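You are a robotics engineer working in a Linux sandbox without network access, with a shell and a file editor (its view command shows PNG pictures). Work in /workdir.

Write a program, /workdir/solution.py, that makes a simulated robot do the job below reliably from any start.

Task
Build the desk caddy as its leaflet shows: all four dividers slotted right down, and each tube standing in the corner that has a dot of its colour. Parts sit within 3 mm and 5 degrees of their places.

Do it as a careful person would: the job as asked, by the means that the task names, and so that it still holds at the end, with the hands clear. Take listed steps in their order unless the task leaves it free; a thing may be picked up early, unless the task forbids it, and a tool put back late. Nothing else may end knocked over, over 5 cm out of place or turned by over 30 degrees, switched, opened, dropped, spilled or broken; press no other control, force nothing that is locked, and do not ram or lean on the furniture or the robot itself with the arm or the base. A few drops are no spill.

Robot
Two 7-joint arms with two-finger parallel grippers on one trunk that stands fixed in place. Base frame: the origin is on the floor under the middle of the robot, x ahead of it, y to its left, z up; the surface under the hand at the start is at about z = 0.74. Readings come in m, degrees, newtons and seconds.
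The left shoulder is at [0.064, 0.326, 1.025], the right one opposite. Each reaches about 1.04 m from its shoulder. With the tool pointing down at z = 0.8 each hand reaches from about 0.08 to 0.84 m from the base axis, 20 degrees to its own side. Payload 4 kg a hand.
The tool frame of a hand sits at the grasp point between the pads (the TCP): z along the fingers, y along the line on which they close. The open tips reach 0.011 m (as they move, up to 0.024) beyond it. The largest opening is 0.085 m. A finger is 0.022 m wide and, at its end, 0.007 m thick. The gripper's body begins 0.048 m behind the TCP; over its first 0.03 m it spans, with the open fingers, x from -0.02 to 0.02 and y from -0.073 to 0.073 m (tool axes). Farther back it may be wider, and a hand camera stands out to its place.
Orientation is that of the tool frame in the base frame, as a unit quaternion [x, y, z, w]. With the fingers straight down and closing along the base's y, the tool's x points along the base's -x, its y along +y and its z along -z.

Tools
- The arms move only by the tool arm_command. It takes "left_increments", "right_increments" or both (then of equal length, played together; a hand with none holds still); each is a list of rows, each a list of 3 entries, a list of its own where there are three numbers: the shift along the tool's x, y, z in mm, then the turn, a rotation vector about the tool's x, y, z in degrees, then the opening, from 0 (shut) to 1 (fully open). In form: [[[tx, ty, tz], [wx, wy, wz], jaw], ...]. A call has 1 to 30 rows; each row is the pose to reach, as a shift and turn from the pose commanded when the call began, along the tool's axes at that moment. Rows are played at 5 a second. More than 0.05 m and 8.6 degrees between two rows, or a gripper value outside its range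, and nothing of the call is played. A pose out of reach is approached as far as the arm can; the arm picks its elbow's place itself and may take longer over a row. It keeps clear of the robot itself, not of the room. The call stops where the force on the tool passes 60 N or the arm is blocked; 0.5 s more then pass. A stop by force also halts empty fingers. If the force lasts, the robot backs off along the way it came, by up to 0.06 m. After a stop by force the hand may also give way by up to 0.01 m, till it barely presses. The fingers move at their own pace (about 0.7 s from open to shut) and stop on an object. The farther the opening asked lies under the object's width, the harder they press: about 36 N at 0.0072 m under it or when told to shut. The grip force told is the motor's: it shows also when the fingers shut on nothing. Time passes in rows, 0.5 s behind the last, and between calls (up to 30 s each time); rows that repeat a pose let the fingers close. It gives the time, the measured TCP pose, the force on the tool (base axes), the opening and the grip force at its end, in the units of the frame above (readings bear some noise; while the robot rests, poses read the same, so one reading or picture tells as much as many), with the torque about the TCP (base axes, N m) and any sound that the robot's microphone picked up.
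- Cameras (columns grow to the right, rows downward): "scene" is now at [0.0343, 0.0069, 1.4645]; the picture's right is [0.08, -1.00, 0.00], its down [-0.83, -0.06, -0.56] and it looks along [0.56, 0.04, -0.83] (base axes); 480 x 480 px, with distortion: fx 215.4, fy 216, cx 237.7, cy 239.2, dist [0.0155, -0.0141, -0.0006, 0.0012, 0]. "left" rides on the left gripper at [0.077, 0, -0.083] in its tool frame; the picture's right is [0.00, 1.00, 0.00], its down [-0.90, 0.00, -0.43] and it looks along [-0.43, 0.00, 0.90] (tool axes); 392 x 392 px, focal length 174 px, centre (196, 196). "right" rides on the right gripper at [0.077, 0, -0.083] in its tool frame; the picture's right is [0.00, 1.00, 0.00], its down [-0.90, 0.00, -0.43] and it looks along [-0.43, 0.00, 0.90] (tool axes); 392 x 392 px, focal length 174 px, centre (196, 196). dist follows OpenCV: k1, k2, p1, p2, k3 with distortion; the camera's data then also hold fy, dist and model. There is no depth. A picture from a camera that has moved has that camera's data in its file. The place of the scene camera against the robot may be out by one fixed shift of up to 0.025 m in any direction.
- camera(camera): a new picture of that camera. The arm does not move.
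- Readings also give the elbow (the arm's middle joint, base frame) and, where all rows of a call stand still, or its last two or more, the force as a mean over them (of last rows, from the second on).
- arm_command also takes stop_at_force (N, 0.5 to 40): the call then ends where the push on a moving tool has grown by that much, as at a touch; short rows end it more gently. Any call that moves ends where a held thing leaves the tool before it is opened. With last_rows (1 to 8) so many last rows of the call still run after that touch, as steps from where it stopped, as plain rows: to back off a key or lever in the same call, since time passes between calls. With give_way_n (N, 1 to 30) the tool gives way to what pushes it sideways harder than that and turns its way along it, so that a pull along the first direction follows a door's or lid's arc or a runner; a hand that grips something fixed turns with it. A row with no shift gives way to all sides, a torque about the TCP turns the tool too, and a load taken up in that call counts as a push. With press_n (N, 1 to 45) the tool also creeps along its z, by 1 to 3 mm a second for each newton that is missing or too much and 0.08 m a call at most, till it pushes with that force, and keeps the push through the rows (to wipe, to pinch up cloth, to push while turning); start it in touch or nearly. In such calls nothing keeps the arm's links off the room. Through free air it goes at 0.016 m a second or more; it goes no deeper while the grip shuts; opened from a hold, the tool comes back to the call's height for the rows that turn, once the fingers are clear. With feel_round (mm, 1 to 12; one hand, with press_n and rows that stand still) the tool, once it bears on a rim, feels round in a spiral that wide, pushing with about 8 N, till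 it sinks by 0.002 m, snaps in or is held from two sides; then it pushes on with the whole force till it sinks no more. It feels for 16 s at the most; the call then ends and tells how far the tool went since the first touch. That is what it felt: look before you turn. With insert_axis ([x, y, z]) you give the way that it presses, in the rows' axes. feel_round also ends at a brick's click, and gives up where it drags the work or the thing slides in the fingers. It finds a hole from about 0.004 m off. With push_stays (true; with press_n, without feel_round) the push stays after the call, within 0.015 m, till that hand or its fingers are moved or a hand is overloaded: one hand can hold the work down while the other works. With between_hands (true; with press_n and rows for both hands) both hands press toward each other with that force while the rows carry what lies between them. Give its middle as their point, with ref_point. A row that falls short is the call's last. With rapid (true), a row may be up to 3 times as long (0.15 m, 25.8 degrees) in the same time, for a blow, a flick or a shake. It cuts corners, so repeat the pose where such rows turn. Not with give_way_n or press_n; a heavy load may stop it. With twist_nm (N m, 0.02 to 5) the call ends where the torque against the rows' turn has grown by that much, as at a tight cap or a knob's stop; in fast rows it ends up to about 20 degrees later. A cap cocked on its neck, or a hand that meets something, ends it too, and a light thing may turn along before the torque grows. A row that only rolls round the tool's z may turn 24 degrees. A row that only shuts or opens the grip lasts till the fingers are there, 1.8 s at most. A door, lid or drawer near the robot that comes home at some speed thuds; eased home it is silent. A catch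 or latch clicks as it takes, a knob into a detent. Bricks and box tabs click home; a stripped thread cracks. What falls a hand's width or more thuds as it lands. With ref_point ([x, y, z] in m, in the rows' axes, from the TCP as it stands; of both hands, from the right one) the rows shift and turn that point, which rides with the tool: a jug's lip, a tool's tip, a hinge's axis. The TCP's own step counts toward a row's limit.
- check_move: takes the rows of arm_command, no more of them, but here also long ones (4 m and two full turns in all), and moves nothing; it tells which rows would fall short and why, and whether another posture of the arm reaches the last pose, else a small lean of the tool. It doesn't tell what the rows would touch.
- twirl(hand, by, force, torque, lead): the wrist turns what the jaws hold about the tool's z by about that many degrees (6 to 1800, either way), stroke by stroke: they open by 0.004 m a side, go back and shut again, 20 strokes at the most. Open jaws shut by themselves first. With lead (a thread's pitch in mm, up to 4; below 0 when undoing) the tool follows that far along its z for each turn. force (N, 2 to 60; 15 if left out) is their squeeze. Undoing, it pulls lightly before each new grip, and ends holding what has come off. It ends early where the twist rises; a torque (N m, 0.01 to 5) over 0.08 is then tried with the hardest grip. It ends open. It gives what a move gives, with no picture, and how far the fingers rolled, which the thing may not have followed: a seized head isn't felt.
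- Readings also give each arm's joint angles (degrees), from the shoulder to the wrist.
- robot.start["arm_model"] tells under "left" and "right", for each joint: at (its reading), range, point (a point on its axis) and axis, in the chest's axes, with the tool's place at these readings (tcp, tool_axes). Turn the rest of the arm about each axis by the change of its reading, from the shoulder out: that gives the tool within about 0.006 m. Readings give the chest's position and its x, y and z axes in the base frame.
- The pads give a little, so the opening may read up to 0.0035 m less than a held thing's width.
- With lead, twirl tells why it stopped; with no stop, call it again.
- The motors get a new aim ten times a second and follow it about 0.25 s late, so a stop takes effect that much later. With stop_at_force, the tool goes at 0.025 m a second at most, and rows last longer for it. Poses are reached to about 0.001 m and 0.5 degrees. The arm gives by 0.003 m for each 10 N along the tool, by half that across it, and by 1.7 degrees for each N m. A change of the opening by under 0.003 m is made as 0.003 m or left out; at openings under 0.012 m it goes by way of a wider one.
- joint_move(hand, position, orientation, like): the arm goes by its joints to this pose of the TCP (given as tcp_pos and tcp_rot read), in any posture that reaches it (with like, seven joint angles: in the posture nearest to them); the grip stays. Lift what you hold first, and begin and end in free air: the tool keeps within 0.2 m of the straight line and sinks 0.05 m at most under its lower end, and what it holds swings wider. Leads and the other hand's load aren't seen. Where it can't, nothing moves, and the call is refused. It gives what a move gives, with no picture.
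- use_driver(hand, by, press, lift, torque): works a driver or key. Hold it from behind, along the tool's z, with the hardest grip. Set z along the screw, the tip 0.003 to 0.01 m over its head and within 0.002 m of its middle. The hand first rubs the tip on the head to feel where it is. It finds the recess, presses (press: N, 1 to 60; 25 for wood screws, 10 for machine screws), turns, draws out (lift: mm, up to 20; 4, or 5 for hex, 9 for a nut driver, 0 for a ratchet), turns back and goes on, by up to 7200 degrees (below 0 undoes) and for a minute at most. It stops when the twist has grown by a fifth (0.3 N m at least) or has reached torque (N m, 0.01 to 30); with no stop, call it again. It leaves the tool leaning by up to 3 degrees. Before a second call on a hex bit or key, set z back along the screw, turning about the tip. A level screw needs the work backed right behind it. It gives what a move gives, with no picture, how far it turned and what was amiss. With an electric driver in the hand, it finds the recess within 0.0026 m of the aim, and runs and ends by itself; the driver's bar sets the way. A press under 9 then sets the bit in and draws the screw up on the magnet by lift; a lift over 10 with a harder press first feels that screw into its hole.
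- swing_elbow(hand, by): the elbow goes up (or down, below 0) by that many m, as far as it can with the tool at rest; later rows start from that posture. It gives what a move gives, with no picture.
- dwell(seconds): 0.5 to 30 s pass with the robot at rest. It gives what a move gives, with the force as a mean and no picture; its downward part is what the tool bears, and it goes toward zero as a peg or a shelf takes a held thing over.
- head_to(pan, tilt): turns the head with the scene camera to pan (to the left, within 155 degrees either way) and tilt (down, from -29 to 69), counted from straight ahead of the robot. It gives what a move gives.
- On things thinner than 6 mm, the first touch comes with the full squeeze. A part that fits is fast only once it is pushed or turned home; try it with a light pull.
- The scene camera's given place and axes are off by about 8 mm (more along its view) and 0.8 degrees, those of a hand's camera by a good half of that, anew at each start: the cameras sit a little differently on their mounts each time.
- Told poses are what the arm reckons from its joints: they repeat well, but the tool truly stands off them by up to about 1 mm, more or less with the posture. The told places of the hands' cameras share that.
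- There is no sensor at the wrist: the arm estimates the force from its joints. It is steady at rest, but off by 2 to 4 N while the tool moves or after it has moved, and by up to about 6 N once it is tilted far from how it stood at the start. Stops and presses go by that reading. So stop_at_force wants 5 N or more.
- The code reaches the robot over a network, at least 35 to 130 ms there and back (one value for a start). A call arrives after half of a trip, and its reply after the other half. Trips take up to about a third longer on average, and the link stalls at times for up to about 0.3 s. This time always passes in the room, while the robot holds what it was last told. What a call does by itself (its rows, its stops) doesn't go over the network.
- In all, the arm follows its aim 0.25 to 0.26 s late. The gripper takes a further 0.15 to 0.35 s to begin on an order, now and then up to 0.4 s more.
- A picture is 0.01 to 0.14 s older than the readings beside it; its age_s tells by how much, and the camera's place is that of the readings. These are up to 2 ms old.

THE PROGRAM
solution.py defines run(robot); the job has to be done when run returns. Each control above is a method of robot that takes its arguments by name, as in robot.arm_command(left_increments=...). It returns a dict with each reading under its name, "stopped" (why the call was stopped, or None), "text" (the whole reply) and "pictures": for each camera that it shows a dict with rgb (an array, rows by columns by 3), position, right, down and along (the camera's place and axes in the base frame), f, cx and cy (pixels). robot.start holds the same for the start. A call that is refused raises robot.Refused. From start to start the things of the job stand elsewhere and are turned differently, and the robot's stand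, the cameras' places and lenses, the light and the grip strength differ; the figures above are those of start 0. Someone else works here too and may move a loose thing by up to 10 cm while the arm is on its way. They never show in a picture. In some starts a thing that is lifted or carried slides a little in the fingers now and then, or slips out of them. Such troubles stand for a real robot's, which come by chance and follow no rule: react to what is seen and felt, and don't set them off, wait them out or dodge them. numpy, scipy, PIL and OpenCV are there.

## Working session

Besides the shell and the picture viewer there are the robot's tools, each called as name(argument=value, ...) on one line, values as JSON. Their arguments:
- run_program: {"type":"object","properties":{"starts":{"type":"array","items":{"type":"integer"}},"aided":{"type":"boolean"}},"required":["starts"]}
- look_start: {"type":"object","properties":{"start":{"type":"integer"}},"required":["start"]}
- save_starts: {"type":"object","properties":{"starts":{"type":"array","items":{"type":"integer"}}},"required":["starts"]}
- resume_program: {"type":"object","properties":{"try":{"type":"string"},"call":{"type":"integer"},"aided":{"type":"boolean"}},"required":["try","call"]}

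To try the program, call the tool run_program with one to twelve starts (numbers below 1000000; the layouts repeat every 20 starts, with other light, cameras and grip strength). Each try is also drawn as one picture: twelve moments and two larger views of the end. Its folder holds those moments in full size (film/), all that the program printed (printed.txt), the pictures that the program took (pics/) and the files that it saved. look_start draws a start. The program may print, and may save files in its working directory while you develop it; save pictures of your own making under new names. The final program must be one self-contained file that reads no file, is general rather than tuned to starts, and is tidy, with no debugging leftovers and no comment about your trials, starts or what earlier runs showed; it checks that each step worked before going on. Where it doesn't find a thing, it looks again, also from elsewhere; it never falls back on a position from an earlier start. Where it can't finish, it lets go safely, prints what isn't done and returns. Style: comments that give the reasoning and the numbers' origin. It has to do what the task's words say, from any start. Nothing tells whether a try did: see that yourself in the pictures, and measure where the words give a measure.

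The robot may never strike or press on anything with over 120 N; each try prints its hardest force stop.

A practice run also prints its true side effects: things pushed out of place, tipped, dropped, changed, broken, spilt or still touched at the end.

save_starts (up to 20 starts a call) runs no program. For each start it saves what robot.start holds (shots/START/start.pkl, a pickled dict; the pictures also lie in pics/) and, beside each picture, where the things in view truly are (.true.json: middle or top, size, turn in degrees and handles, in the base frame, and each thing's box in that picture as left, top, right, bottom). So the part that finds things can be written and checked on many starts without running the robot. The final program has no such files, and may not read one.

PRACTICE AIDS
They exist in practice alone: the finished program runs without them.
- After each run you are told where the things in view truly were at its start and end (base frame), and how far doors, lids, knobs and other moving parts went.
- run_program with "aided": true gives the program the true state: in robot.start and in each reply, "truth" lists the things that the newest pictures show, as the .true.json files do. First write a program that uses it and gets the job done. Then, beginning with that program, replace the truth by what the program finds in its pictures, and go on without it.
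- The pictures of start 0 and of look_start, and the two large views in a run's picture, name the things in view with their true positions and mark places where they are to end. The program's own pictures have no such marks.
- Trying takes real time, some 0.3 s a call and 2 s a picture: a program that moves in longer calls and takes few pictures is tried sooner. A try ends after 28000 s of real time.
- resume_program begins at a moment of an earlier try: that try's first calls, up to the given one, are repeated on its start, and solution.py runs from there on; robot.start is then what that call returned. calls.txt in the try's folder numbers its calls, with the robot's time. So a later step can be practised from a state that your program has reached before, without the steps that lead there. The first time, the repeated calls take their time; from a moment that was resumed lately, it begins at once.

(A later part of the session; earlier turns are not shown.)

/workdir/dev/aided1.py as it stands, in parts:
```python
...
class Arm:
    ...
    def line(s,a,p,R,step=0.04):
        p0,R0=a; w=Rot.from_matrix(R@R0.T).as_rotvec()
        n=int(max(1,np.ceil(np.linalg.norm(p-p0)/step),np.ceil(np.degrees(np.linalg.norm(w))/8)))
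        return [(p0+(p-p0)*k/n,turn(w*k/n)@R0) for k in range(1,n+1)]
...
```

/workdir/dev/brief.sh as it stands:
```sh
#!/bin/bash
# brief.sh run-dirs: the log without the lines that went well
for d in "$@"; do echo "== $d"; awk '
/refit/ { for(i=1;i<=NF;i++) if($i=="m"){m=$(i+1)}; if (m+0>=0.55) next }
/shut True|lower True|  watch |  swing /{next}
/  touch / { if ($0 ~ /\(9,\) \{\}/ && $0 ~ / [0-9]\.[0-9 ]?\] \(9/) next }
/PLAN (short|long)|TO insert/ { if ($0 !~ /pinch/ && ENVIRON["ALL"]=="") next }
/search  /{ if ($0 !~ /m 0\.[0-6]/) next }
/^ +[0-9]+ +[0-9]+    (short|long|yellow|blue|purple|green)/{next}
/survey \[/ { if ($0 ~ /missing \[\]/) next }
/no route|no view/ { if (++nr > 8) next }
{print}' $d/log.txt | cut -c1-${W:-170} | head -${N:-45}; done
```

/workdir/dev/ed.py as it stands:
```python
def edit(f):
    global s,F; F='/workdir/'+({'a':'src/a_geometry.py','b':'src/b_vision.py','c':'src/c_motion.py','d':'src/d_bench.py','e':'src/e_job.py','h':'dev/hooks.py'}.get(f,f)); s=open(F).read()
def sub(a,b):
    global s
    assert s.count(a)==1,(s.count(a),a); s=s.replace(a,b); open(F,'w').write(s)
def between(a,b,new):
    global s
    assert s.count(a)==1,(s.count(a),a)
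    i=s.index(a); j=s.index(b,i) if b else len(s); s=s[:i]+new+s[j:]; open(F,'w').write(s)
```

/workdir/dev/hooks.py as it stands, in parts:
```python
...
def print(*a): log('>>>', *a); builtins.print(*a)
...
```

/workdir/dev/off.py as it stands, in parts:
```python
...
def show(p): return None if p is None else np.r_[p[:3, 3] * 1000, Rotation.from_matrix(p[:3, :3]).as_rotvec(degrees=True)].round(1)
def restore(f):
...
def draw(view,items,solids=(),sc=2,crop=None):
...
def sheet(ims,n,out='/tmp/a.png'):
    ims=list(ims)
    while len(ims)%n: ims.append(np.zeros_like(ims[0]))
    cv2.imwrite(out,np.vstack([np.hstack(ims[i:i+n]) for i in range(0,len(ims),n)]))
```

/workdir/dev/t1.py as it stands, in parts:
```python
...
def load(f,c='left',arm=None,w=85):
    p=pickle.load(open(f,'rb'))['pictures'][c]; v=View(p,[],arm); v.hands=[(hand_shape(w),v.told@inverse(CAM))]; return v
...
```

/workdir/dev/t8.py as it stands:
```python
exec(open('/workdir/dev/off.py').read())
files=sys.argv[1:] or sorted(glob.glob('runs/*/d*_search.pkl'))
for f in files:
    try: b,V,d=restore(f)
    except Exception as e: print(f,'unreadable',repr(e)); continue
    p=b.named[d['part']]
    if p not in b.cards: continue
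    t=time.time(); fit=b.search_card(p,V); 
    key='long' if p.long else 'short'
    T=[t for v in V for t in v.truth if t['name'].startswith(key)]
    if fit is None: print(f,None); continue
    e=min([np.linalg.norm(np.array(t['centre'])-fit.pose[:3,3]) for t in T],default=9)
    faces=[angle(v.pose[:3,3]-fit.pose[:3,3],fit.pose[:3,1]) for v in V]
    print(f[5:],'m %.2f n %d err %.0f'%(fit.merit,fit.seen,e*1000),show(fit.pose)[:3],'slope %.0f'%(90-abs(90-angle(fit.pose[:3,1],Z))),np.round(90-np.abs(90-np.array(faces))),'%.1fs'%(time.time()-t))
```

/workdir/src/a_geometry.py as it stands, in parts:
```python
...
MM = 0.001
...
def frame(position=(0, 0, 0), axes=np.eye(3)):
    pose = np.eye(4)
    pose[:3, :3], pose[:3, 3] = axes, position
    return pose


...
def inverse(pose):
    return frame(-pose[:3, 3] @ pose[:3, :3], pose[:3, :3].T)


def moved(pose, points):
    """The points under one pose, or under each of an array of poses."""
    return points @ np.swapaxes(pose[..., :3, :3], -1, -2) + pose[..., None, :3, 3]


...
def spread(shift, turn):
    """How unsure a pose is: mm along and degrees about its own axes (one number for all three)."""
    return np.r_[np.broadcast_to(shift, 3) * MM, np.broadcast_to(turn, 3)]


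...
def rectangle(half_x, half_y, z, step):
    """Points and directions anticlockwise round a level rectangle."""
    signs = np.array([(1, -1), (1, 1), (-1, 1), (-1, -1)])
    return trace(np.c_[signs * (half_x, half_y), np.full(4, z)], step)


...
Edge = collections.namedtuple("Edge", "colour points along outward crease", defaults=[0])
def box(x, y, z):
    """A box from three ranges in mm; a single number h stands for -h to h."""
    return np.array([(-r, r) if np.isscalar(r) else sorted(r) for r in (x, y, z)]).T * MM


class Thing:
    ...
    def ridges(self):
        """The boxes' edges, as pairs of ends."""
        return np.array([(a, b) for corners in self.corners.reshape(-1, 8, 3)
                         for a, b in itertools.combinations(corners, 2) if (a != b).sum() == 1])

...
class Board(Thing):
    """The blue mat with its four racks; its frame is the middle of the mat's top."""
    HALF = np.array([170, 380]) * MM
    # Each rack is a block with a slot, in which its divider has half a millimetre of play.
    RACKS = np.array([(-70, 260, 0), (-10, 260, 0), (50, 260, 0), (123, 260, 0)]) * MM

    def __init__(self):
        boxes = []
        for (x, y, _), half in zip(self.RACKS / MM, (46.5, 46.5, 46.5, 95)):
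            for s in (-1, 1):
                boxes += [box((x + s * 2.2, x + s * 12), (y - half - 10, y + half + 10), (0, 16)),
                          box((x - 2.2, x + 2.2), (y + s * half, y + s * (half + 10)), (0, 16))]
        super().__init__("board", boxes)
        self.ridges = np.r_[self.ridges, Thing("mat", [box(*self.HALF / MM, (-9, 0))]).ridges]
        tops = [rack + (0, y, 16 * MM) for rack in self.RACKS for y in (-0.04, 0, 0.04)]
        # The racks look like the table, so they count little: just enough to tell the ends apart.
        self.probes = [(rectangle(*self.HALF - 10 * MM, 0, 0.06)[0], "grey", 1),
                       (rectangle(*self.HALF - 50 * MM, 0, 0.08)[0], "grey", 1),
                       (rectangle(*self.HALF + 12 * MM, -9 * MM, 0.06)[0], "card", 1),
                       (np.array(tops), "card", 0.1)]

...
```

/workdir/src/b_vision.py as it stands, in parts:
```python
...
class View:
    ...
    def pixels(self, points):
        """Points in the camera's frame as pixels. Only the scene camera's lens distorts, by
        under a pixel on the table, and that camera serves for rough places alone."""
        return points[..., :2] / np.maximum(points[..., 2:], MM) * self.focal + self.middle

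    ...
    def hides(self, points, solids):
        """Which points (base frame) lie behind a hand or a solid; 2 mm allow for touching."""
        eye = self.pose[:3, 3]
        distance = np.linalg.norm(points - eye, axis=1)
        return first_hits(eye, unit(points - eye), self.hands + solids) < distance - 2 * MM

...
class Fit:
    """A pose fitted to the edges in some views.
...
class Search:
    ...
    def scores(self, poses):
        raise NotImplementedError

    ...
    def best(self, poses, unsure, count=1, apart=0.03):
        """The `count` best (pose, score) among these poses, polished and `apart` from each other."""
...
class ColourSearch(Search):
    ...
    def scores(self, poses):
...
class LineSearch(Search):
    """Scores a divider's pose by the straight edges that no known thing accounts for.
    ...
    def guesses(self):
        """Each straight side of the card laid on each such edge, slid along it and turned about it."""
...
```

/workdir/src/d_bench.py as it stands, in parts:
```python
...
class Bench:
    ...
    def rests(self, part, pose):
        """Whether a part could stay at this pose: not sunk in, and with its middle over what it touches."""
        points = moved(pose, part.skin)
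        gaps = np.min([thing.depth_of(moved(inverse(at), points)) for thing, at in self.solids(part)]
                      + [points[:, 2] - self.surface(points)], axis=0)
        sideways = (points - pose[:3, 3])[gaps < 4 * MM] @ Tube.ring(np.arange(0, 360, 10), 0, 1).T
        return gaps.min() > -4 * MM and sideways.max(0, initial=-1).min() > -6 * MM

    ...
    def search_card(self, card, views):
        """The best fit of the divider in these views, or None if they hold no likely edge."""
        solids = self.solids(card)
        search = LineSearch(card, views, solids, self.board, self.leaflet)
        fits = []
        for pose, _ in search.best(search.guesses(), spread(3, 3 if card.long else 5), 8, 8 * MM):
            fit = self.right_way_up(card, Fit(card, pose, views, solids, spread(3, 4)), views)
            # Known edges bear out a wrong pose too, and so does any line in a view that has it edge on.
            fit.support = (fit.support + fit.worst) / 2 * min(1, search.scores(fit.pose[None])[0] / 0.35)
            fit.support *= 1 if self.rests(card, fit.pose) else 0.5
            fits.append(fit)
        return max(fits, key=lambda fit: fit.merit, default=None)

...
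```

run_program(starts=[1,3,8,10], aided=true)

```text
start 1: the program ran to its end; ended at 717 s after 461 calls; force stops 0; side effects: none; picture: runs/020_start1/film.png
truly, at the start (base frame, m): short divider middle [0.512, 0.354, 0.769], turned -90.0 degrees; short divider middle [0.452, 0.354, 0.769], turned -90.0 degrees; short divider middle [0.392, 0.354, 0.769], turned -90.0 degrees; long handle divider middle [0.585, 0.354, 0.805], turned -90.0 degrees; blue paper tube middle [0.601, -0.08, 0.804], turned 70.0 degrees; yellow paper tube middle [0.548, -0.184, 0.804], turned -79.0 degrees; green paper tube middle [0.494, -0.256, 0.789], turned -127.0 degrees; purple paper tube middle [0.446, -0.054, 0.789], turned 4.0 degrees; caddy shell middle [0.502, 0.094, 0.772], turned -90.0 degrees; desk caddy project board middle [0.462, 0.094, 0.752], turned -90.0 degrees; cardboard base middle [0.524, 0.578, 0.745], turned 95.0 degrees; desk caddy leaflet middle [0.761, 0.134, 0.873], turned -86.0 degrees
truly, at the end (base frame, m): short divider middle [0.488, 0.184, 0.773], turned -178.0 degrees; short divider middle [0.49, 0.135, 0.773], turned -178.0 degrees; short divider middle [0.492, 0.087, 0.773], turned -178.0 degrees; long handle divider middle [0.49, 0.136, 0.809], turned -88.0 degrees; blue paper tube middle [0.511, 0.21, 0.808], turned 96.0 degrees; yellow paper tube middle [0.516, 0.064, 0.808], turned 25.0 degrees; green paper tube middle [0.464, 0.207, 0.793], turned -23.0 degrees; purple paper tube middle [0.468, 0.062, 0.793], turned -10.0 degrees; cardboard base middle [0.524, 0.578, 0.745], turned 95.0 degrees
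Setback: the yellow tube has shifted in the right hand
Setback: the green tube slipped from the right hand
The caddy is built.

start 3: the program ran to its end; ended at 836 s after 536 calls; force stops 0; side effects: none; picture: runs/020_start3/film.png
truly, at the start (base frame, m): short divider middle [0.462, 0.404, 0.769], turned -90.0 degrees; short divider middle [0.402, 0.404, 0.769], turned -90.0 degrees; short divider middle [0.342, 0.404, 0.769], turned -90.0 degrees; long handle divider middle [0.535, 0.404, 0.805], turned -90.0 degrees; blue paper tube middle [0.508, -0.033, 0.804], turned 50.0 degrees; yellow paper tube middle [0.548, -0.204, 0.804], turned -51.0 degrees; green paper tube middle [0.36, -0.216, 0.789], turned -121.0 degrees; purple paper tube middle [0.374, -0.067, 0.789], turned -46.0 degrees; caddy shell middle [0.452, 0.144, 0.772], turned -90.0 degrees; desk caddy project board middle [0.412, 0.144, 0.752], turned -90.0 degrees; desk caddy leaflet middle [0.735, 0.193, 0.873], turned -85.0 degrees
truly, at the end (base frame, m): short divider middle [0.453, 0.193, 0.773], turned 179.0 degrees; short divider middle [0.453, 0.145, 0.773], turned 179.0 degrees; short divider middle [0.452, 0.096, 0.773], turned 179.0 degrees; long handle divider middle [0.453, 0.145, 0.809], turned 89.0 degrees; blue paper tube middle [0.479, 0.217, 0.808], turned 163.0 degrees; yellow paper tube middle [0.477, 0.072, 0.808], turned -70.0 degrees; green paper tube middle [0.43, 0.218, 0.793], turned -43.0 degrees; purple paper tube middle [0.428, 0.073, 0.793], turned -68.0 degrees; cardboard base middle [0.702, 0.621, 0.745], turned 102.0 degrees
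Setback: the short divider 2 slipped from the left hand
Setback: the long divider slipped from the left hand
Setback: the yellow tube slipped from the right hand
Setback: the blue tube slipped from the left hand
Setback: the green tube slipped from the right hand
The caddy is built.

start 8: the program ran to its end; ended at 599 s after 350 calls; force stops 0; side effects: none; picture: runs/020_start8/film.png
truly, at the start (base frame, m): short divider middle [0.562, 0.304, 0.769], turned -90.0 degrees; short divider middle [0.502, 0.304, 0.769], turned -90.0 degrees; short divider middle [0.442, 0.304, 0.769], turned -90.0 degrees; long handle divider middle [0.635, 0.304, 0.805], turned -90.0 degrees; blue paper tube middle [0.622, -0.146, 0.804], turned -90.0 degrees; yellow paper tube middle [0.668, -0.272, 0.804], turned 17.0 degrees; green paper tube middle [0.499, -0.294, 0.789], turned -153.0 degrees; purple paper tube middle [0.478, -0.147, 0.789], turned 16.0 degrees; caddy shell middle [0.552, 0.044, 0.772], turned -90.0 degrees; desk caddy project board middle [0.512, 0.044, 0.752], turned -90.0 degrees; desk caddy leaflet middle [0.817, -0.007, 0.873], turned -85.0 degrees
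truly, at the end (base frame, m): short divider middle [0.562, 0.304, 0.769], turned -90.0 degrees; short divider middle [0.527, 0.289, 0.763], turned -84.0 degrees; short divider middle [0.552, -0.004, 0.773], turned -180.0 degrees; long handle divider middle [0.637, 0.304, 0.805], turned -90.0 degrees; blue paper tube middle [0.622, -0.146, 0.804], turned -90.0 degrees; yellow paper tube middle [0.668, -0.272, 0.804], turned 17.0 degrees; green paper tube middle [0.499, -0.294, 0.789], turned -153.0 degrees; purple paper tube middle [0.478, -0.147, 0.789], turned 16.0 degrees; cardboard base middle [0.708, 0.531, 0.745], turned 95.0 degrees
Setback: the short divider 1 slipped from the left hand
Setback: the short divider 2 slipped from the left hand
Setback: the short divider 2 lies where no hand can take it
Setback: the short divider 2 lies where no hand can take it
Setback: the short divider 2 lies where no hand can take it
Setback: the short divider 2 lies where no hand can take it
Setback: the short divider 2 lies where no hand can take it
Setback: the short divider 2 lies where no hand can take it
Setback: the short divider 2 lies where no hand can take it
Setback: the short divider 2 lies where no hand can take it
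Not in place: short divider 2, short divider 3, long divider, yellow tube, blue tube, purple tube, green tube

start 10: the program ran to its end; ended at 914 s after 552 calls; force stops 0; side effects: none; picture: runs/020_start10/film.png
truly, at the start (base frame, m): short divider middle [0.662, 0.204, 0.769], turned -90.0 degrees; short divider middle [0.602, 0.204, 0.769], turned -90.0 degrees; short divider middle [0.542, 0.204, 0.769], turned -90.0 degrees; long handle divider middle [0.735, 0.204, 0.805], turned -90.0 degrees; blue paper tube middle [0.717, -0.213, 0.804], turned -170.0 degrees; yellow paper tube middle [0.719, -0.42, 0.804], turned 110.0 degrees; green paper tube middle [0.631, -0.323, 0.789], turned 143.0 degrees; purple paper tube middle [0.56, -0.233, 0.789], turned 83.0 degrees; caddy shell middle [0.652, -0.056, 0.772], turned -90.0 degrees; desk caddy project board middle [0.612, -0.056, 0.752], turned -90.0 degrees
truly, at the end (base frame, m): short divider middle [0.653, -0.004, 0.773], turned 0.0 degrees; short divider middle [0.653, -0.053, 0.773], turned 0.0 degrees; short divider middle [0.653, -0.101, 0.773], turned 0.0 degrees; long handle divider middle [0.653, -0.053, 0.809], turned -90.0 degrees; blue paper tube middle [0.677, 0.019, 0.808], turned -158.0 degrees; yellow paper tube middle [0.677, -0.125, 0.808], turned 67.0 degrees; green paper tube middle [0.629, 0.019, 0.793], turned -84.0 degrees; purple paper tube middle [0.629, -0.126, 0.793], turned 136.0 degrees
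Setback: the short divider 1 slipped from the left hand
Setback: the long divider slipped from the left hand
Setback: the left hand was held up: stopped in row 1 (left hand): the held thing left the tool; the commanded pose is now the measured one
Setback: the long divider slipped from the left hand
Setback: the yellow tube slipped from the right hand
Setback: the purple tube slipped from the right hand
Setback: the green tube slipped from the right hand
The caddy is built.
```

```bash
cd /workdir; N=30 W=190 dev/brief.sh runs/020_start{1,3,8,10}; grep -h "shut" runs/020*/log.txt | awk '$5>0.03 {print $5,$6}' | sort -k2 -n | tr '\n' ';'
```

```text
== runs/020_start1
  151   11     touch left [-0.5  0.   7.2] (7,) {} [0.6, 1.2, 0.7]
  206   13     touch left [ 0.5 -0.3  6.6] (7,) {} [-0.7, 2.0, -0.4]
  256   14     touch left [-0.1 -0.3  6.4] (7,) {} [-1.1, 0.4, -0.2]
  310   16     touch left [ 1.  -0.5  6. ] (7,) {} [0.5, 0.0, -0.2]
  322   17 PLAN yellow tube right  cost 0.0 [ 548.2 -184.2  826.9] h19 tilt(-0,-0)
  336   18 DROP yellow tube [ 549.6 -183.6  844.6    0.2   -0.1   18.5]
  350   18    shell moved d20 [501.9  93.9 749.    0.    0.    0.1] [489.7 135.5 749.    0.    0.    2.2] err [-0.3  0.5  0. ] rel [0. 0. 0.] yaw -88.0 tilt 0 (fit 2.2 0.0)
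  350   19     refit line_up d21 yellow tube m 0.33 n 145 [ -2.6  -0.5 -15.5   0.9   1.9  -0. ] err [ 1.   0.7 25.8] rel [ 1.3  0.2 25.8] yaw -10.0 tilt 3 (fit 90.2 2.1)
  350   19 >>> Setback: the yellow tube has shifted in the right hand
  350   19        [384.  66. 894.] F[-0.  1.  0.] q[  68.   23.   11.  121.   44.   37. -109.] [526.  21. 887.] F[ 1.  1. -2.] q[ 28.  46. -17.  69.  13.  67.  45.]
  355   19   TO set_down [341.7  13.7 827. ] h105 tilt(0,0)
  361   19     touch right [ 0.1  0.3 57.8] (7,) {} [0.3, 1.0, -1.1]
  363   19     touch right [-0.1  0.2 56.6] (7,) {} [-0.5, 0.8, -1.1]
  398   21     search d22 yellow tube 4 ('m 0.88 n 362', array([342.3,   8.3, 804.3,   0.1,  -0. ,   0. ]), 'err [ 0.3 -0.7  0.3] rel [ 0.6 -1.2  0.3] yaw 0.0 tilt 0 (fit -0.0 0.1)')
  405   21 PLAN yellow tube left  cost 0.0 [342.3   8.3 827.3] h-53 tilt(0,-0)
  441   22     touch left [-0.1 -0.5  6.7] (7,) {} [-0.3, 0.9, 0.5]
  454   23 PLAN blue tube right  cost 0.0 [599.4 -80.7 826.5] h20 tilt(5,-14)
  462   23     refit fetch d29 blue tube m 0.53 n 24 [-0.6 -0.1  1.3  0.4  0.4  0. ] err [-0.3 -0.3  1.1] rel [ 0.  -0.8  1.1] yaw 70.0 tilt 0 (fit 20.3 0.6)
  493   24     touch right [-2.   0.2  6.6] (7,) {} [-0.5, 0.6, 0.5]
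  509   25 PLAN purple tube right  cost 0.0 [446.1 -54.1 819.2] h32 tilt(0,-0)
  543   26     touch right [0.3 0.3 6.7] (7,) {} [1.1, 1.4, -1.1]
  548   27    no route left [321.4  65.8 892.8] h30 tilt(15,-26) [ 470.   553.8 1020. ] h0 tilt(0,0) d36
  548   27    unwind left [  85.   25.   21.  118.   30.   46. -118.]
  564   27 PLAN green tube right  cost 0.0 [ 494.1 -256.2  819.4] h11 tilt(-0,-0)
  584   28 DROP green tube [392.9   0.3 849.   -0.1   0.1  -4.9]
  586   28 >>> Setback: the green tube slipped from the right hand
  586   28        [ 470.  554. 1020.] F[-0.  1. -1.] q[-28.  23.   1.  82.  -0.  75.  29.] [392.   1. 879.] F[-1.  2. -1.] q[ 57.  32.  18.  97. -12.  53. -38.]
  619   30     search d39 green tube 4 ('m 0.90 n 272', array([391.5,   1. , 789.2,   0.1,  -0.1,   0. ]), 'err [-0.5 -0.   0.2] rel [-0.2  0.5  0.2] yaw -137.0 tilt 0 (fit -0.0 0.2)')
  626   32 PLAN green tube right  cost 0.0 [391.5   0.9 819.2] h52 tilt(0,-0)
  673   33     touch right [-0.1 -0.4  7.2] (7,) {} [0.5, 1.6, -1.6]
== runs/020_start3
  160   13     touch left [-0.1  0.4  6.6] (7,) {} [-1.3, 0.8, -0.6]
  204   14 DROP short divider 2 [452.2 144.5 820.    0.   -0.1   0.2]
  207   14 >>> Setback: the short divider 2 slipped from the left hand
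  207   14        [452. 144. 844.] F[-1.  1. -1.] q[ 12.  33. -19. 105.  15.  44. -39.] [453.  63. 904.] F[-1. -0. -2.] q[ 40.  32.  14. 100. -51.  44. -83.]
  287   17     touch left [-0.   0.1  6.1] (7,) {} [0.5, 0.7, -1.0]
  317   18 DROP long divider [534.7 404.5 850.7  -1.4  -1.4  89.3]
  320   18 >>> Setback: the long divider slipped from the left hand
  320   18        [534. 404. 890.] F[-1. -1. -2.] q[  4.  32.  20.  96. -14.  53. -68.] [ 469. -334. 1020.] F[-1. -1.  0.] q[11. 15. 15. 94. -4. 71.  5.]
  396   21     touch left [-0.3  0.4  6. ] (7,) {} [-1.4, 0.3, -0.6]
  412   22 PLAN yellow tube right  cost 0.0 [ 549.  -203.2  826.9] h23 tilt(-0,-0)
  430   23 DROP yellow tube [ 501.9 -139.3  863.5   -0.1    0.1   40.2]
  432   23 >>> Setback: the yellow tube slipped from the right hand
  432   23        [ 469.  604. 1019.] F[-0.  0. -1.] q[-33.  26.   2.  77.  -1.  77.  35.] [ 502. -138.  887.] F[ 1. -0. -1.] q[25. 33.  3. 93. -2. 55. 19.]
  456   25     search d23 yellow tube 4 ('m 0.85 n 360', array([ 501.5, -138.5,  804. ,   -0. ,   -0. ,   -0. ]), 'err [ 0.5  0.5 -0. ] rel [ 1.4  0.6 -0. ] yaw -36.0 tilt 0 (fit -0.0 0.0)')
  463   26 PLAN yellow tube right  cost 0.0 [ 501.5 -138.5  827. ] h19 tilt(-0,-0)
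  507   28     touch right [-0. -0.  7.] (7,) {} [-0.4, -0.4, 0.9]
  524   29 PLAN blue tube left  cost 0.0 [508.2 -32.1 827.3] h-38 tilt(-0,0)
  546   30 DROP blue tube [541.5 159.5 863.9  -0.2  -0.1  15.4]
  548   30 >>> Setback: the blue tube slipped from the left hand
  548   30        [542. 159. 887.] F[-0.  0. -0.] q[ 16.  36.  -6.  87.   4.  57. -38.] [ 471. -333. 1019.] F[ 1. -0. -0.] q[ 5. 16.  7. 93. -2. 71.  3.]
  578   31     search d31 blue tube 4 ('m 0.83 n 340', array([541.9, 160.2, 804.1,   0.1,   0. ,   0. ]), 'err [-0.1  1.2  0.1] rel [0.8 1.4 0.1] yaw 103.0 tilt 0 (fit 0.0 0.1)')
  584   31 PLAN blue tube left  cost 0.0 [541.9 160.2 827.1] h-16 tilt(0,0)
  621   33     touch left [-0.3 -0.2  7.1] (7,) {} [-1.3, 0.6, -0.8]
  634   34 PLAN purple tube right  cost 0.0 [374.4 -66.5 819.1] h37 tilt(0,0)
  653   35    no route left [ 470.2  605.2 1019.6] h0 tilt(-0,0) [281.4  76.  894.3] h30 tilt(15,-26) d39
  653   35    no route left [ 470.2  605.2 1019.6] h0 tilt(-0,0) [277.9  90.7 896.5] h30 tilt(25,-43) d40
  674   37     touch right [-0.1  0.1  7.1] (7,) {} [0.8, -1.5, 0.8]
  679   37     refit inspect d43 purple tube m 0.52 n 63 [ 0.6 -0.2 -0.8 -0.6 -1.6 -0. ] err [ 0.5 -0.6 -0.2] rel [ 1.4 -0.4 -0.2] yaw -68.0 tilt 0 (fit 14.8 1.5)
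  688   38 PLAN green tube right  cost 0.0 [ 360.5 -215.3  820.1] h19 tilt(-0,-0)
  709   38 DROP green tube [308.6  86.1 849.7   0.1   0.2  -6.9]
== runs/020_start8
  137   12 DROP short divider 1 [493.1  -4.4 828.9   0.2   0.    0.1]
  140   12 >>> Setback: the short divider 1 slipped from the left hand
  140   12        [494.  -5. 854.] F[-2.  0.  2.] q[ 44.  43.  12.  81.  -9.  57. -31.] [ 470. -420. 1020.] F[ 0. -0. -1.] q[-3. 17. 13. 92. -4. 72. 16.]
  168   14     search d04 short divider 1 4 ('m 0.87 n 407', array([447.9,  -4.5, 795.3,   0.1, -90. ,   0.1]), 'err [-0.1 -0.5  0.3] rel [-0.  -0.1  0.3] yaw 86.0 tilt 90 (fit 24.8 90.0)')
  225   15     touch left [-3.4  0.1  5.4] (7,) {} [-1.5, 0.1, 3.5]
  260   16 DROP short divider 2 [504.4 285.3 828.9   1.   -0.6 -83.7]
  263   16 >>> Setback: the short divider 2 slipped from the left hand
  263   16        [505. 285. 854.] F[-2.  0.  3.] q[ -5.  33. -17. 103.  13.  45.  66.] [ 469. -416. 1020.] F[ 1.  0. -0.] q[ 0. 17. 17. 92. -5. 72. 17.]
  291   18     search d12 short divider 2 4 ('m 0.26 n 59', array([654.6, 303. , 792.7, -50.8, -70.8, -83.7]), 'err [92.6 -1.  23.7] rel [92.6 -0.6 23.7] yaw -90.0 tilt 0 (fit -137.8 77.6)')
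  317   21     search d13 short divider 2 4 ('m 0.40 n 270', array([ 745.8,  182.1,  746.5,   -7.6,  128.5, -119.4]), 'err [ 183.8 -121.9  -22.5] rel [ 183.8 -121.6  -22.5] yaw -90.0 tilt 0 
  339   24     search d14 short divider 2 4 ('m 0.86 n 338', array([526.8, 288.6, 763.2, -73. ,  65.8, -64.5]), 'err [-0.2 -0.4  0.2] rel [-0.1 -0.   0.2] yaw -84.0 tilt 90 (fit -84.1 91.3)'
  366   27     search d15 short divider 2 4 ('m 0.92 n 338', array([526.8, 288.8, 762.6,  67.1,  74.5,  72.8]), 'err [-0.2 -0.2 -0.4] rel [-0.1  0.1 -0.4] yaw -84.0 tilt 90 (fit 95.8 91.2)')
  374   31    no plan d17
  374   31 >>> Setback: the short divider 2 lies where no hand can take it
  374   31        [ 471.  504. 1020.] F[-3. -2. -0.] q[-15.  20.  11.  87.  -4.  74.  27.] [ 469. -416. 1020.] F[ 2.  1. -2.] q[ 0. 17. 17. 92. -5. 72. 17.]
  406   36    no plan d19
  406   36 >>> Setback: the short divider 2 lies where no hand can take it
  406   36        [ 471.  504. 1020.] F[-2. -3.  1.] q[-16.  20.  10.  87.  -4.  73.  27.] [ 469. -416. 1020.] F[ 1. -0. -0.] q[ 0. 17. 17. 92. -5. 72. 17.]
  438   41    no plan d21
  438   41 >>> Setback: the short divider 2 lies where no hand can take it
  438   41        [ 471.  504. 1020.] F[-2. -1. -1.] q[-17.  20.   8.  87.  -3.  73.  26.] [ 469. -416. 1020.] F[ 3. -0.  0.] q[ 0. 17. 17. 92. -5. 72. 17.]
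  471   47    no plan d23
  471   47 >>> Setback: the short divider 2 lies where no hand can take it
  471   47        [ 470.  504. 1020.] F[-2. -1.  2.] q[-18.  20.   7.  87.  -3.  73.  26.] [ 469. -416. 1020.] F[ 1.  0. -1.] q[ 0. 17. 17. 92. -5. 72. 17.]
  503   52    no plan d25
  503   52 >>> Setback: the short divider 2 lies where no hand can take it
  503   52        [ 471.  504. 1019.] F[-3. -1.  1.] q[-19.  20.   6.  87.  -2.  73.  26.] [ 469. -416. 1020.] F[ 2.  0. -1.] q[ 0. 17. 17. 92. -5. 72. 17.]
  536   57    no plan d27
  536   57 >>> Setback: the short divider 2 lies where no hand can take it
  536   57        [ 471.  503. 1020.] F[-3. -2.  2.] q[-22.  20.   1.  87.  -0.  73.  23.] [ 469. -416. 1020.] F[2. 0. 0.] q[ 0. 17. 17. 92. -5. 72. 17.]
== runs/020_start10
  140   12 DROP short divider 1 [ 555.8 -104.9  829.2    0.     0.1   -0.3]
  143   12 >>> Setback: the short divider 1 slipped from the left hand
  143   12        [ 553. -104.  854.] F[ 2. -1.  1.] q[ 51.  52.  15.  62.  -5.  59. -40.] [ 470. -511. 1020.] F[ 0.  0. -1.] q[-28.  21.  -6.  86.   2.  73.  22.]
  174   14     search d04 short divider 1 4 ('m 0.91 n 386', array([ 552.7, -105.3,  787.3,   41.8,    0.4, -174.4]), 'err [ 0.7 -0.3  0.3] rel [-0.6 -0.   0.3] yaw 1.0 tilt 27 (fit -179.3 2
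  222   15     touch right [0.8 0.2 5.8] (7,) {} [0.2, -2.1, -0.3]
  279   18     touch left [-2.1 -0.2  6.4] (7,) {} [0.8, 0.2, 0.2]
  334   20     touch left [-0.  -0.3  6.8] (7,) {} [-1.0, -2.7, 1.8]
  368   21 >>> Setback: the long divider slipped from the left hand
  368   21        [735. 209. 904.] F[ 1. -0. -2.] q[  2.  57.   2.  43. -22.  78.  94.] [ 471. -516. 1019.] F[ 1. -1. -1.] q[-22.  21.   4.  86.  -1.  73.  26.]
  369   21 >>> Setback: the left hand was held up: stopped in row 1 (left hand): the held thing left the tool; the commanded pose is now the measured one
  369   21        [729. 213. 906.] F[ 3. -2. -1.] q[  2.  56.   2.  45. -22.  77.  93.] [ 471. -516. 1019.] F[ 0. -1. -1.] q[-22.  21.   4.  86.  -1.  73.  26.]
  369   21    unwind left [  2.  56.   2.  45. -22.  77.  93.]
  438   24 DROP long divider [653.9 -56.5 861.7  -0.3  -0.4  90. ]
  440   24 >>> Setback: the long divider slipped from the left hand
  440   24        [653. -52. 904.] F[ 0. -2.  1.] q[  26.   56.    4.   46.  -22.   71. -108.] [522. -57. 906.] F[ 0. -0. -1.] q[ 52.  27.  14. 109.  33.  24. -68.]
  480   26 PLAN yellow tube right  cost 0.0 [ 719.5 -420.5  827.7] h-10 tilt(-0,-0)
  501   27 DROP yellow tube [ 706.5 -382.4  894.3   -0.1    0.2  -11.3]
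  504   27 >>> Setback: the yellow tube slipped from the right hand
  504   27        [ 470.  404. 1020.] F[2. 0. 2.] q[-16.  17.  -7.  92.   2.  72.   9.] [ 707. -382.  917.] F[ 2.  0. -2.] q[-3. 54.  6. 45. -5. 82. -4.]
  530   28     search d28 yellow tube 4 ('m 0.83 n 356', array([ 705.9, -381.5,  804.3,    0. ,   -0.2,   -0. ]), 'err [ 0.9 -0.5  0.3] rel [-0.4  0.7  0.3] yaw 108.0 tilt 0 (fit -0.0 0.2)')
  537   29 PLAN yellow tube right  cost 0.0 [ 705.8 -381.5  827.3] h-5 tilt(0,-0)
  577   30     touch right [0.2 0.2 7. ] (7,) {} [1.3, -0.7, -1.7]
  590   31 PLAN blue tube right  cost 0.0 [ 716.8 -215.   827. ] h49 tilt(11,-10)
  628   33     touch right [-2.1  0.1  7.1] (7,) {} [1.8, -1.9, 0.7]
  642   34 PLAN purple tube right  cost 0.0 [ 560.9 -233.4  818.8] h15 tilt(-0,-0)
  660   34 DROP purple tube [ 599.6 -173.6  847.6   -0.5    0.1   15.1]
  663   34 >>> Setback: the purple tube slipped from the right hand
  663   34        [ 469.  404. 1020.] F[ 2. -1.  0.] q[-16.  17.  -7.  92.   2.  72.   8.] [ 600. -173.  879.] F[ 2. -1. -1.] q[17. 43.  2. 75. -1. 62. -0.]
  690   36     search d40 purple tube 4 ('m 0.91 n 236', array([ 579.8, -221.8,  769.8,  -21.1,   88.7,   33.1]), 'err [0.8 0.2 0.8] rel [-0.5  1.4  0.8] yaw -56.0 tilt 90 (fit 121.0 89.5)')
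  697   37 PLAN purple tube right  cost 0.0 [ 558.3 -236.6  776.5] h34 tilt(17,-25)
0.04 10.6;0.0413 11.5;0.0404 11.7;0.0416 11.7;0.0413 12.9;0.0416 13.6;0.0413 14.4;0.04 15.6;0.0408 16.0;0.0408 16.3;0.0404 16.5;0.0413 16.7;0.0404 17.4;0.0407 17.5;0.0407 17.9;0.0407 18.0;0.0411 18.2;0.04 18.7;0.0403 19.5;0.0413 19.8;
```

```bash
cd /workdir && cat > /tmp/t.py <<'EOF'
exec(open('/workdir/dev/off.py').read())
b,V,d=restore('runs/020_start8/d12_search.pkl'); card=b.named[d['part']]
b2,V2,d2=restore('runs/020_start8/d17_plan.pkl'); true=b2.named[card.name].pose
print(true.round(3), moved(true,card.corners).round(4)*1000)
solids=b.solids(card); s=LineSearch(card,V,solids,b.board,b.leaflet)
f=Fit(card,true,V,solids,spread(3,4)); print('true', s.scores(true[None]), b.rests(card,true), f.merit,f.worst,f.seen)
G=s.guesses(); e=np.linalg.norm(G[:,:3,3]-true[:3,3],axis=1)+0.05*(1-np.abs(G[:,:3,1]@true[:3,1]))+0.05*(1-np.abs(G[:,:3,0]@true[:3,0])); print(len(G),e.min())
for pose,sc in s.best(G, spread(3,5), 8, 8*MM): print(show(pose),'%.2f'%sc)
ims=[]
for v,L in zip(V,s.lines):
    im=np.ascontiguousarray(draw(v,[],sc=3))
    for a,c in L: cv2.line(im,tuple(int(x) for x in (a+.5)*3),tuple(int(x) for x in (c+.5)*3),(0,0,255),1)
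    p=v.pixels(moved(inverse(v.pose),true[None,:3,3]))[0]*3
    ims.append(cv2.getRectSubPix(im,(400,400),(float(round(p[0])),float(round(p[1])))))
sheet(ims,2)
EOF
python3 /tmp/t.py 2>&1 | grep -v Warn
```

```text
Traceback (most recent call last):
  File "/tmp/t.py", line 4, in <module>
    print(true.round(3), moved(true,card.corners).round(4)*1000)
          ^^^^^^^^^^
AttributeError: 'NoneType' object has no attribute 'round'
```

View /tmp/a.png

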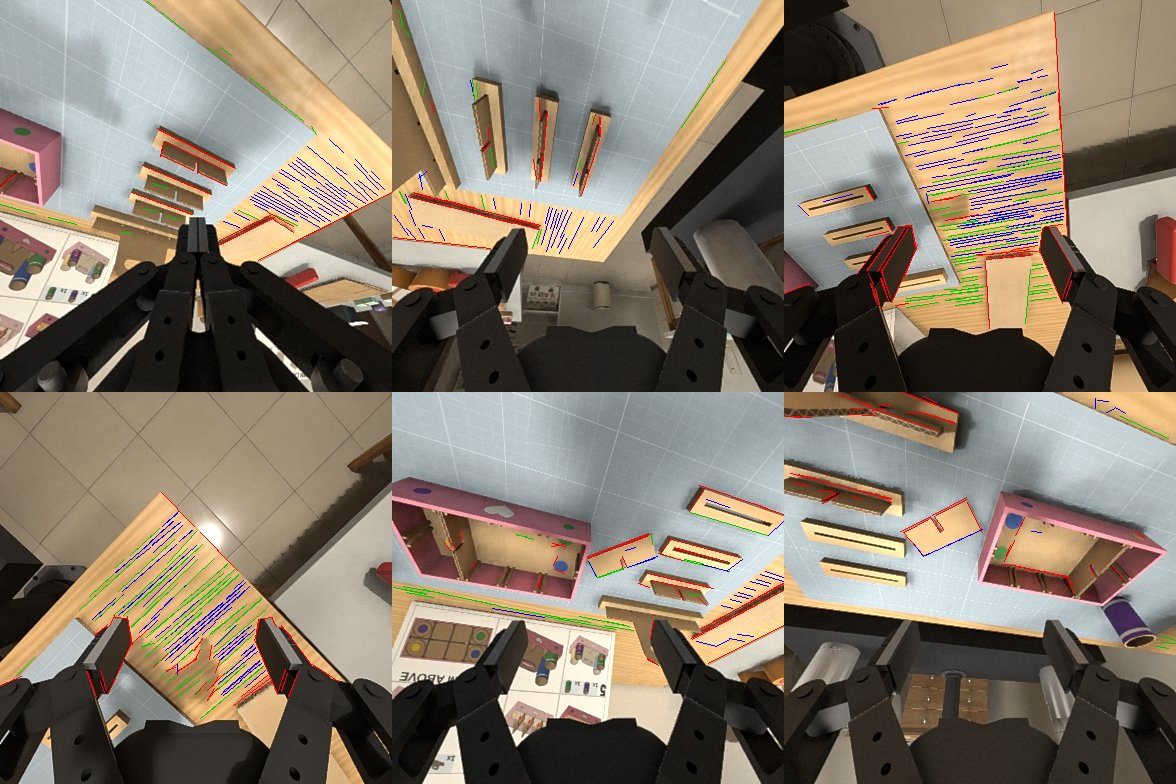

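```bash
cd /workdir && sed -i 's/true=b2.named\[card.name\].pose/true=b2.missing[b2.named[card.name]]/' /tmp/t.py && python3 /tmp/t.py 2>&1 | grep -v Warn
```

```text
[[-0.1   0.02  0.99  0.53]
 [ 0.99  0.01  0.1   0.29]
 [-0.    1.   -0.02  0.76]
 [ 0.    0.    0.    1.  ]] [[511.  240.9 761.6]
 [551.8 245.1 760.7]
 [511.1 240.9 764.8]
 [551.9 245.1 763.9]
 [501.7 332.5 761.3]
 [542.5 336.6 760.4]
 [501.8 332.5 764.5]
 [542.6 336.6 763.6]]
true [0.32] True 0.9137575659690019 0.8912625210396661 347
6152 0.0031581634641091576
[645.6 290.4 814.2 -55.6 -71.4 -81.1] 0.46
[651.9 433.5 785.6  52.3   9.6   3.9] 0.45
[669.3 424.5 793.8  48.2  -4.   -1.8] 0.44
[670.  299.  786.5 -35.2  62.5  44.4] 0.44
[652.  300.3 805.4 -48.8 -73.  -81. ] 0.42
[635.3 429.1 790.   48.8  -6.1  -3.8] 0.40
[658.3 286.8 814.3 -38.   67.2  42.5] 0.39
[656.3 303.7 792.6 -49.8 -71.4 -83.4] 0.39
```

View /tmp/a.png

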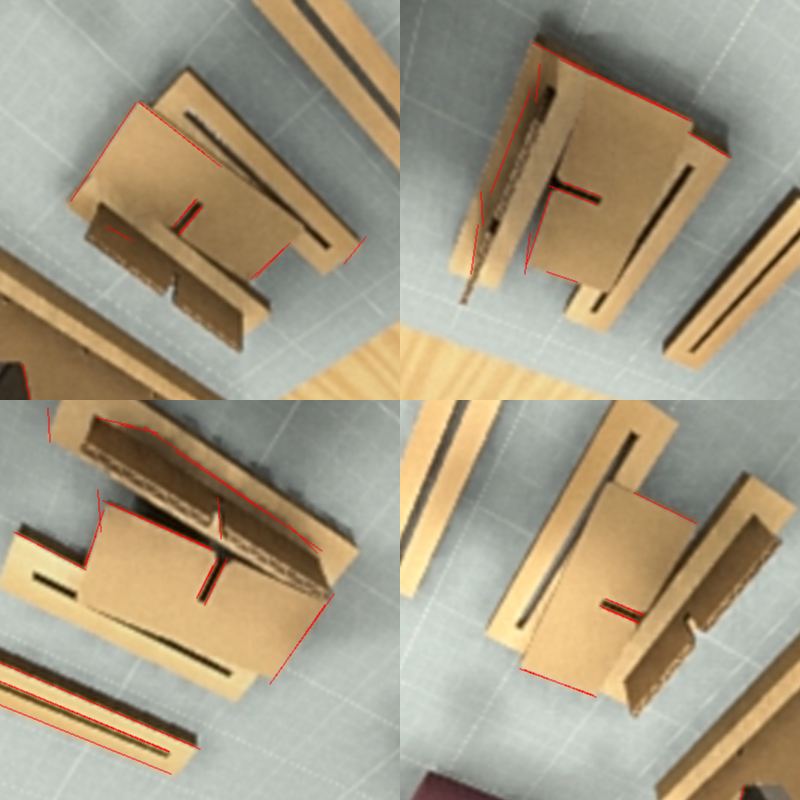

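```bash
cd /workdir && cat > /tmp/t.py <<'EOF'
exec(open('/workdir/dev/off.py').read())
from scipy.optimize import least_squares
ims=[]
b,V,d=restore('runs/020_start8/d12_search.pkl')
print(show(b.board.pose))
for v in V:
    im=np.ascontiguousarray(draw(v,[],sc=4))
    R=moved(b.board.pose,b.board.ridges[:48])
    for a,c in R:
        P=np.linspace(a,c,12); P=P[~v.hides(P,b.solids())]
        for p in v.pixels(moved(inverse(v.pose),P)): cv2.circle(im,tuple(int(x) for x in (p+.5)*4),1,(0,0,255),-1)
    p=v.pixels(moved(inverse(v.pose)@b.board.pose,Board.RACKS[:1]))[0]*4
    ims.append(cv2.getRectSubPix(im,(500,500),(float(round(p[0])),float(round(p[1])))))
sheet(ims,2)
EOF
python3 /tmp/t.py 2>&1 | grep -v Warn; grep -h -A12 '"desk caddy project board"' shots/8/pics/*scene.true.json | tr -d ' \n' | cut -c1-400; ls shots/8 shots/8/pics
```

```text
[511.6  43.7 749.    0.    0.   -0. ]
{"time_s":0.0,"things":[{"name":"shortdivider","centre":[0.562,0.304,0.769],"size":[0.092,0.003,0.041],"yaw":-90.0,"tilt":0,"foot_top_z":[0.749,0.79],"box":[148,252,174,258]},{"name":"shortdivider","centre":[0.502,0.304,0.769],"size":[0.092,0.003,0.041],"yaw":-90.0,"tilt":0,"foot_top_z":[0.749,0.79],"box":[145,265,171,270]},{"name":"shortdivider","centre":[0.442,0.304,0.769],"size":[0.092,0.003,0.
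shots/8:
pics
start.pkl

shots/8/pics:
000_left.json
000_left.png
000_left.true.json
000_right.json
000_right.png
000_right.true.json
000_scene.json
000_scene.png
000_scene.true.json
```

View /tmp/a.png

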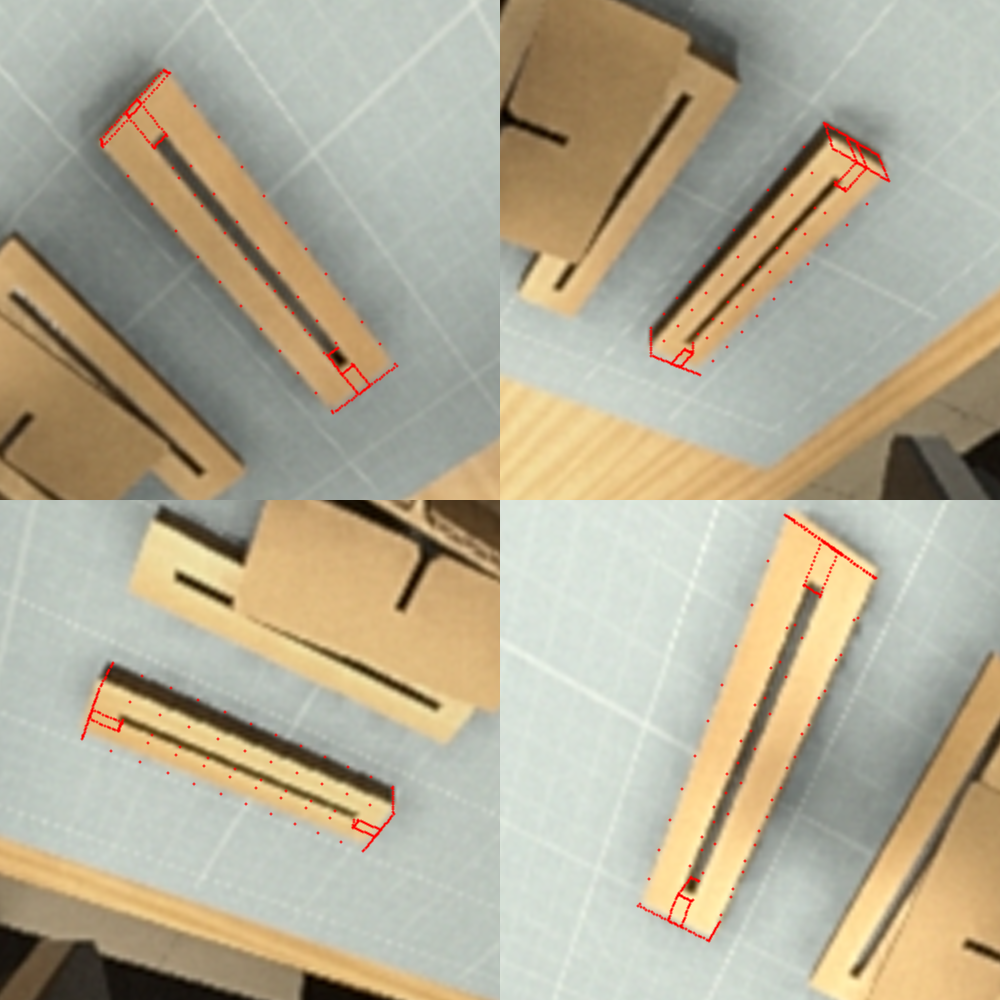

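```bash
cd /workdir && python3 - <<'EOF'
import json
for t in json.load(open('shots/8/pics/000_scene.true.json'))['things']:
    if 'board' in t['name'] or 'base' in t['name']: print(t)
EOF
cat > /tmp/t.py <<'EOF'
exec(open('/workdir/dev/off.py').read())
class Top(Thing):
    def __init__(s,hx,hy): super().__init__('t',[box(hx,hy,(-1,0))]); s.h=hx*MM,hy*MM
    def edges(s,eye):
        p,a=rectangle(*s.h,0,3*MM); return [Edge('card',p,a,np.cross(a,Z))]
for f,k in (('runs/020_start8/d12_search.pkl',0),('runs/018_start5/d45_search.pkl',0),('runs/018_start5/d45_search.pkl',3),('runs/018_start5/d46_search.pkl',3),('runs/018_start5/d46_search.pkl',2)):
    b,V,d=restore(f); res=[]
    for hx in (11,11.5,12,12.5,13,14):
      for hy in (np.array([55,56,57,58]) if k<3 else np.array([103,104,105,106])):
        for z0 in (12,15):
          fit=Fit(Top(hx,hy),b.board.pose@frame(Board.RACKS[k]+z0*MM*Z),V,[],spread((1,1,3),(0,0,1)),(3,2,1.5))
          res.append((round(fit.merit,3),hx,int(hy),((inverse(b.board.pose)@fit.pose)[:3,3]*1000).round(1).tolist()))
    print(f,k,sorted(res)[::-1][:3])
EOF
python3 /tmp/t.py
```

```text
{'name': 'desk caddy project board', 'centre': [0.512, 0.044, 0.752], 'size': [0.76, 0.34, 0.025], 'yaw': -90.0, 'tilt': 0, 'foot_top_z': [0.74, 0.765], 'box': [116, 232, 334, 313]}
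runs/020_start8/d12_search.pkl 0 [(np.float64(0.976), 11, 57, [-70.0, 260.5, 10.9]), (np.float64(0.976), 11, 57, [-70.0, 260.5, 10.9]), (np.float64(0.973), 11.5, 58, [-70.0, 260.2, 10.9])]
runs/018_start5/d45_search.pkl 0 [(np.float64(0.962), 11, 55, [-70.0, 259.5, 11.9]), (np.float64(0.962), 11, 55, [-70.1, 259.5, 11.8]), (np.float64(0.961), 11, 56, [-70.0, 260.0, 11.9])]
runs/018_start5/d45_search.pkl 3 [(np.float64(0.97), 13, 103, [124.8, 258.6, 16.1]), (np.float64(0.969), 12.5, 105, [124.8, 260.9, 16.1]), (np.float64(0.967), 12, 103, [124.8, 259.4, 16.2])]
runs/018_start5/d46_search.pkl 3 [(np.float64(0.981), 12.5, 105, [124.9, 260.4, 16.2]), (np.float64(0.981), 12.5, 104, [124.9, 259.9, 16.2]), (np.float64(0.981), 12, 104, [124.9, 260.1, 16.2])]
runs/018_start5/d46_search.pkl 2 [(np.float64(0.979), 12, 57, [50.0, 260.0, 12.1]), (np.float64(0.978), 12, 57, [50.0, 260.0, 12.2]), (np.float64(0.978), 11, 57, [50.0, 260.3, 12.0])]
```

```bash
cd /workdir && cat > /tmp/e5.py <<'EOF'
exec(open('/workdir/dev/ed.py').read())
edit('a')
sub("(50, 260, 0), (123, 260, 0)]","(50, 260, 0), (125, 260, 0)]")
between('''        for (x, y, _), half in zip(self.RACKS / MM''','''        super().__init__("board"''','''        for (x, y, _), (half, top) in zip(self.RACKS / MM, 3 * [(46.5, 12)] + [(95, 16)]):
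            for s in (-1, 1):
                boxes += [box((x + s * 2.2, x + s * 12), (y - half - 10, y + half + 10), (0, top)),
                          box((x - 2.2, x + 2.2), (y + s * half, y + s * (half + 10)), (0, top))]
''')
sub("rack + (0, y, 16 * MM) for rack","rack + (0, y, 12 * MM) for rack")
edit('d')
sub("3 if card.long else 5), 8, 8 * MM):","3 if card.long else 5), 14, 12 * MM):")
EOF
python3 /tmp/e5.py; python3 dev/t8.py 2>&1 | cut -c1-160
```

```text
015_start5/d02_search.pkl m 0.23 n 839 err 684 [ 503.6 -324.5  788.3] slope 48 [85. 90. 58. 59.] 1.7s
015_start5/d03_search.pkl m 0.23 n 834 err 681 [ 517.8 -323.8  787.7] slope 48 [85. 90. 58. 60.] 1.6s
015_start5/d04_search.pkl m 0.24 n 456 err 780 [ 416.4 -406.2  848. ] slope 38 [35. 62. 89. 89.] 2.1s
015_start7/d04_search.pkl m 0.83 n 254 err 3 [394.7 204.3 768.8] slope 82 [68. 75. 49. 88.] 1.5s
015_start7/d12_search.pkl m 0.97 n 386 err 1 [489.  100.1 752. ] slope 1 [38. 41. 29. 22.] 1.7s
015_start7/d16_search.pkl m 0.97 n 399 err 1 [489.3  99.9 752.2] slope 0 [32. 32. 32. 32.] 1.8s
018_start5/d45_search.pkl m 0.31 n 77 err 228 [719.8 -30.8 755.2] slope 20 [63. 50. 63. 77.] 1.5s
018_start5/d46_search.pkl m 0.33 n 140 err 208 [701.2 210.6 750.5] slope 23 [20. 15. 42. 38.] 1.5s
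018_start5/d49_search.pkl m 0.34 n 126 err 569 [419.6 703.  760.7] slope 67 [16.  1. 14. 22.] 1.4s
018_start5/d50_search.pkl m 0.49 n 369 err 411 [622.5 534.5 762.1] slope 75 [53. 60. 90. 80.] 1.6s
018_start5/d54_search.pkl m 0.32 n 142 err 449 [560.2 586.9 760.7] slope 32 [74. 62. 78. 78.] 1.7s
018_start5/d55_search.pkl m 0.37 n 293 err 449 [598.8 579.7 746.9] slope 12 [36. 25. 31. 43.] 1.5s
018_start5/d59_search.pkl m 0.52 n 370 err 418 [669.9 525.3 762.8] slope 73 [46. 61. 90. 83.] 1.7s
018_start5/d60_search.pkl m 0.37 n 148 err 445 [548.3 584.  765.7] slope 32 [77. 61. 75. 89.] 1.3s
018_start5/d63_search.pkl m 0.31 n 244 err 385 [663.5 492.  771.5] slope 41 [89. 88. 59. 75.] 1.5s
018_start5/d64_search.pkl m 0.44 n 375 err 431 [748.2 497.2 762.1] slope 70 [76. 89. 55. 73.] 1.7s
020_start10/d04_search.pkl m 0.91 n 387 err 1 [ 552.6 -105.3  787.2] slope 90 [54. 76. 67. 79.] 1.8s
020_start8/d04_search.pkl m 0.87 n 407 err 1 [447.9  -4.5 795.3] slope 90 [52. 84. 65. 80.] 1.6s
020_start8/d12_search.pkl m 0.49 n 84 err 95 [645.  291.3 813.5] slope 80 [50. 75. 87. 53.] 1.5s
020_start8/d13_search.pkl m 0.40 n 270 err 222 [745.8 182.1 746.5] slope 4 [40. 15. 41. 52.] 1.5s
020_start8/d14_search.pkl m 0.87 n 402 err 1 [526.9 288.6 763.3] slope 2 [28. 37.  7. 32.] 1.5s
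020_start8/d15_search.pkl m 0.92 n 403 err 1 [526.8 288.8 762.5] slope 1 [34. 33. 32. 23.] 1.7s
```

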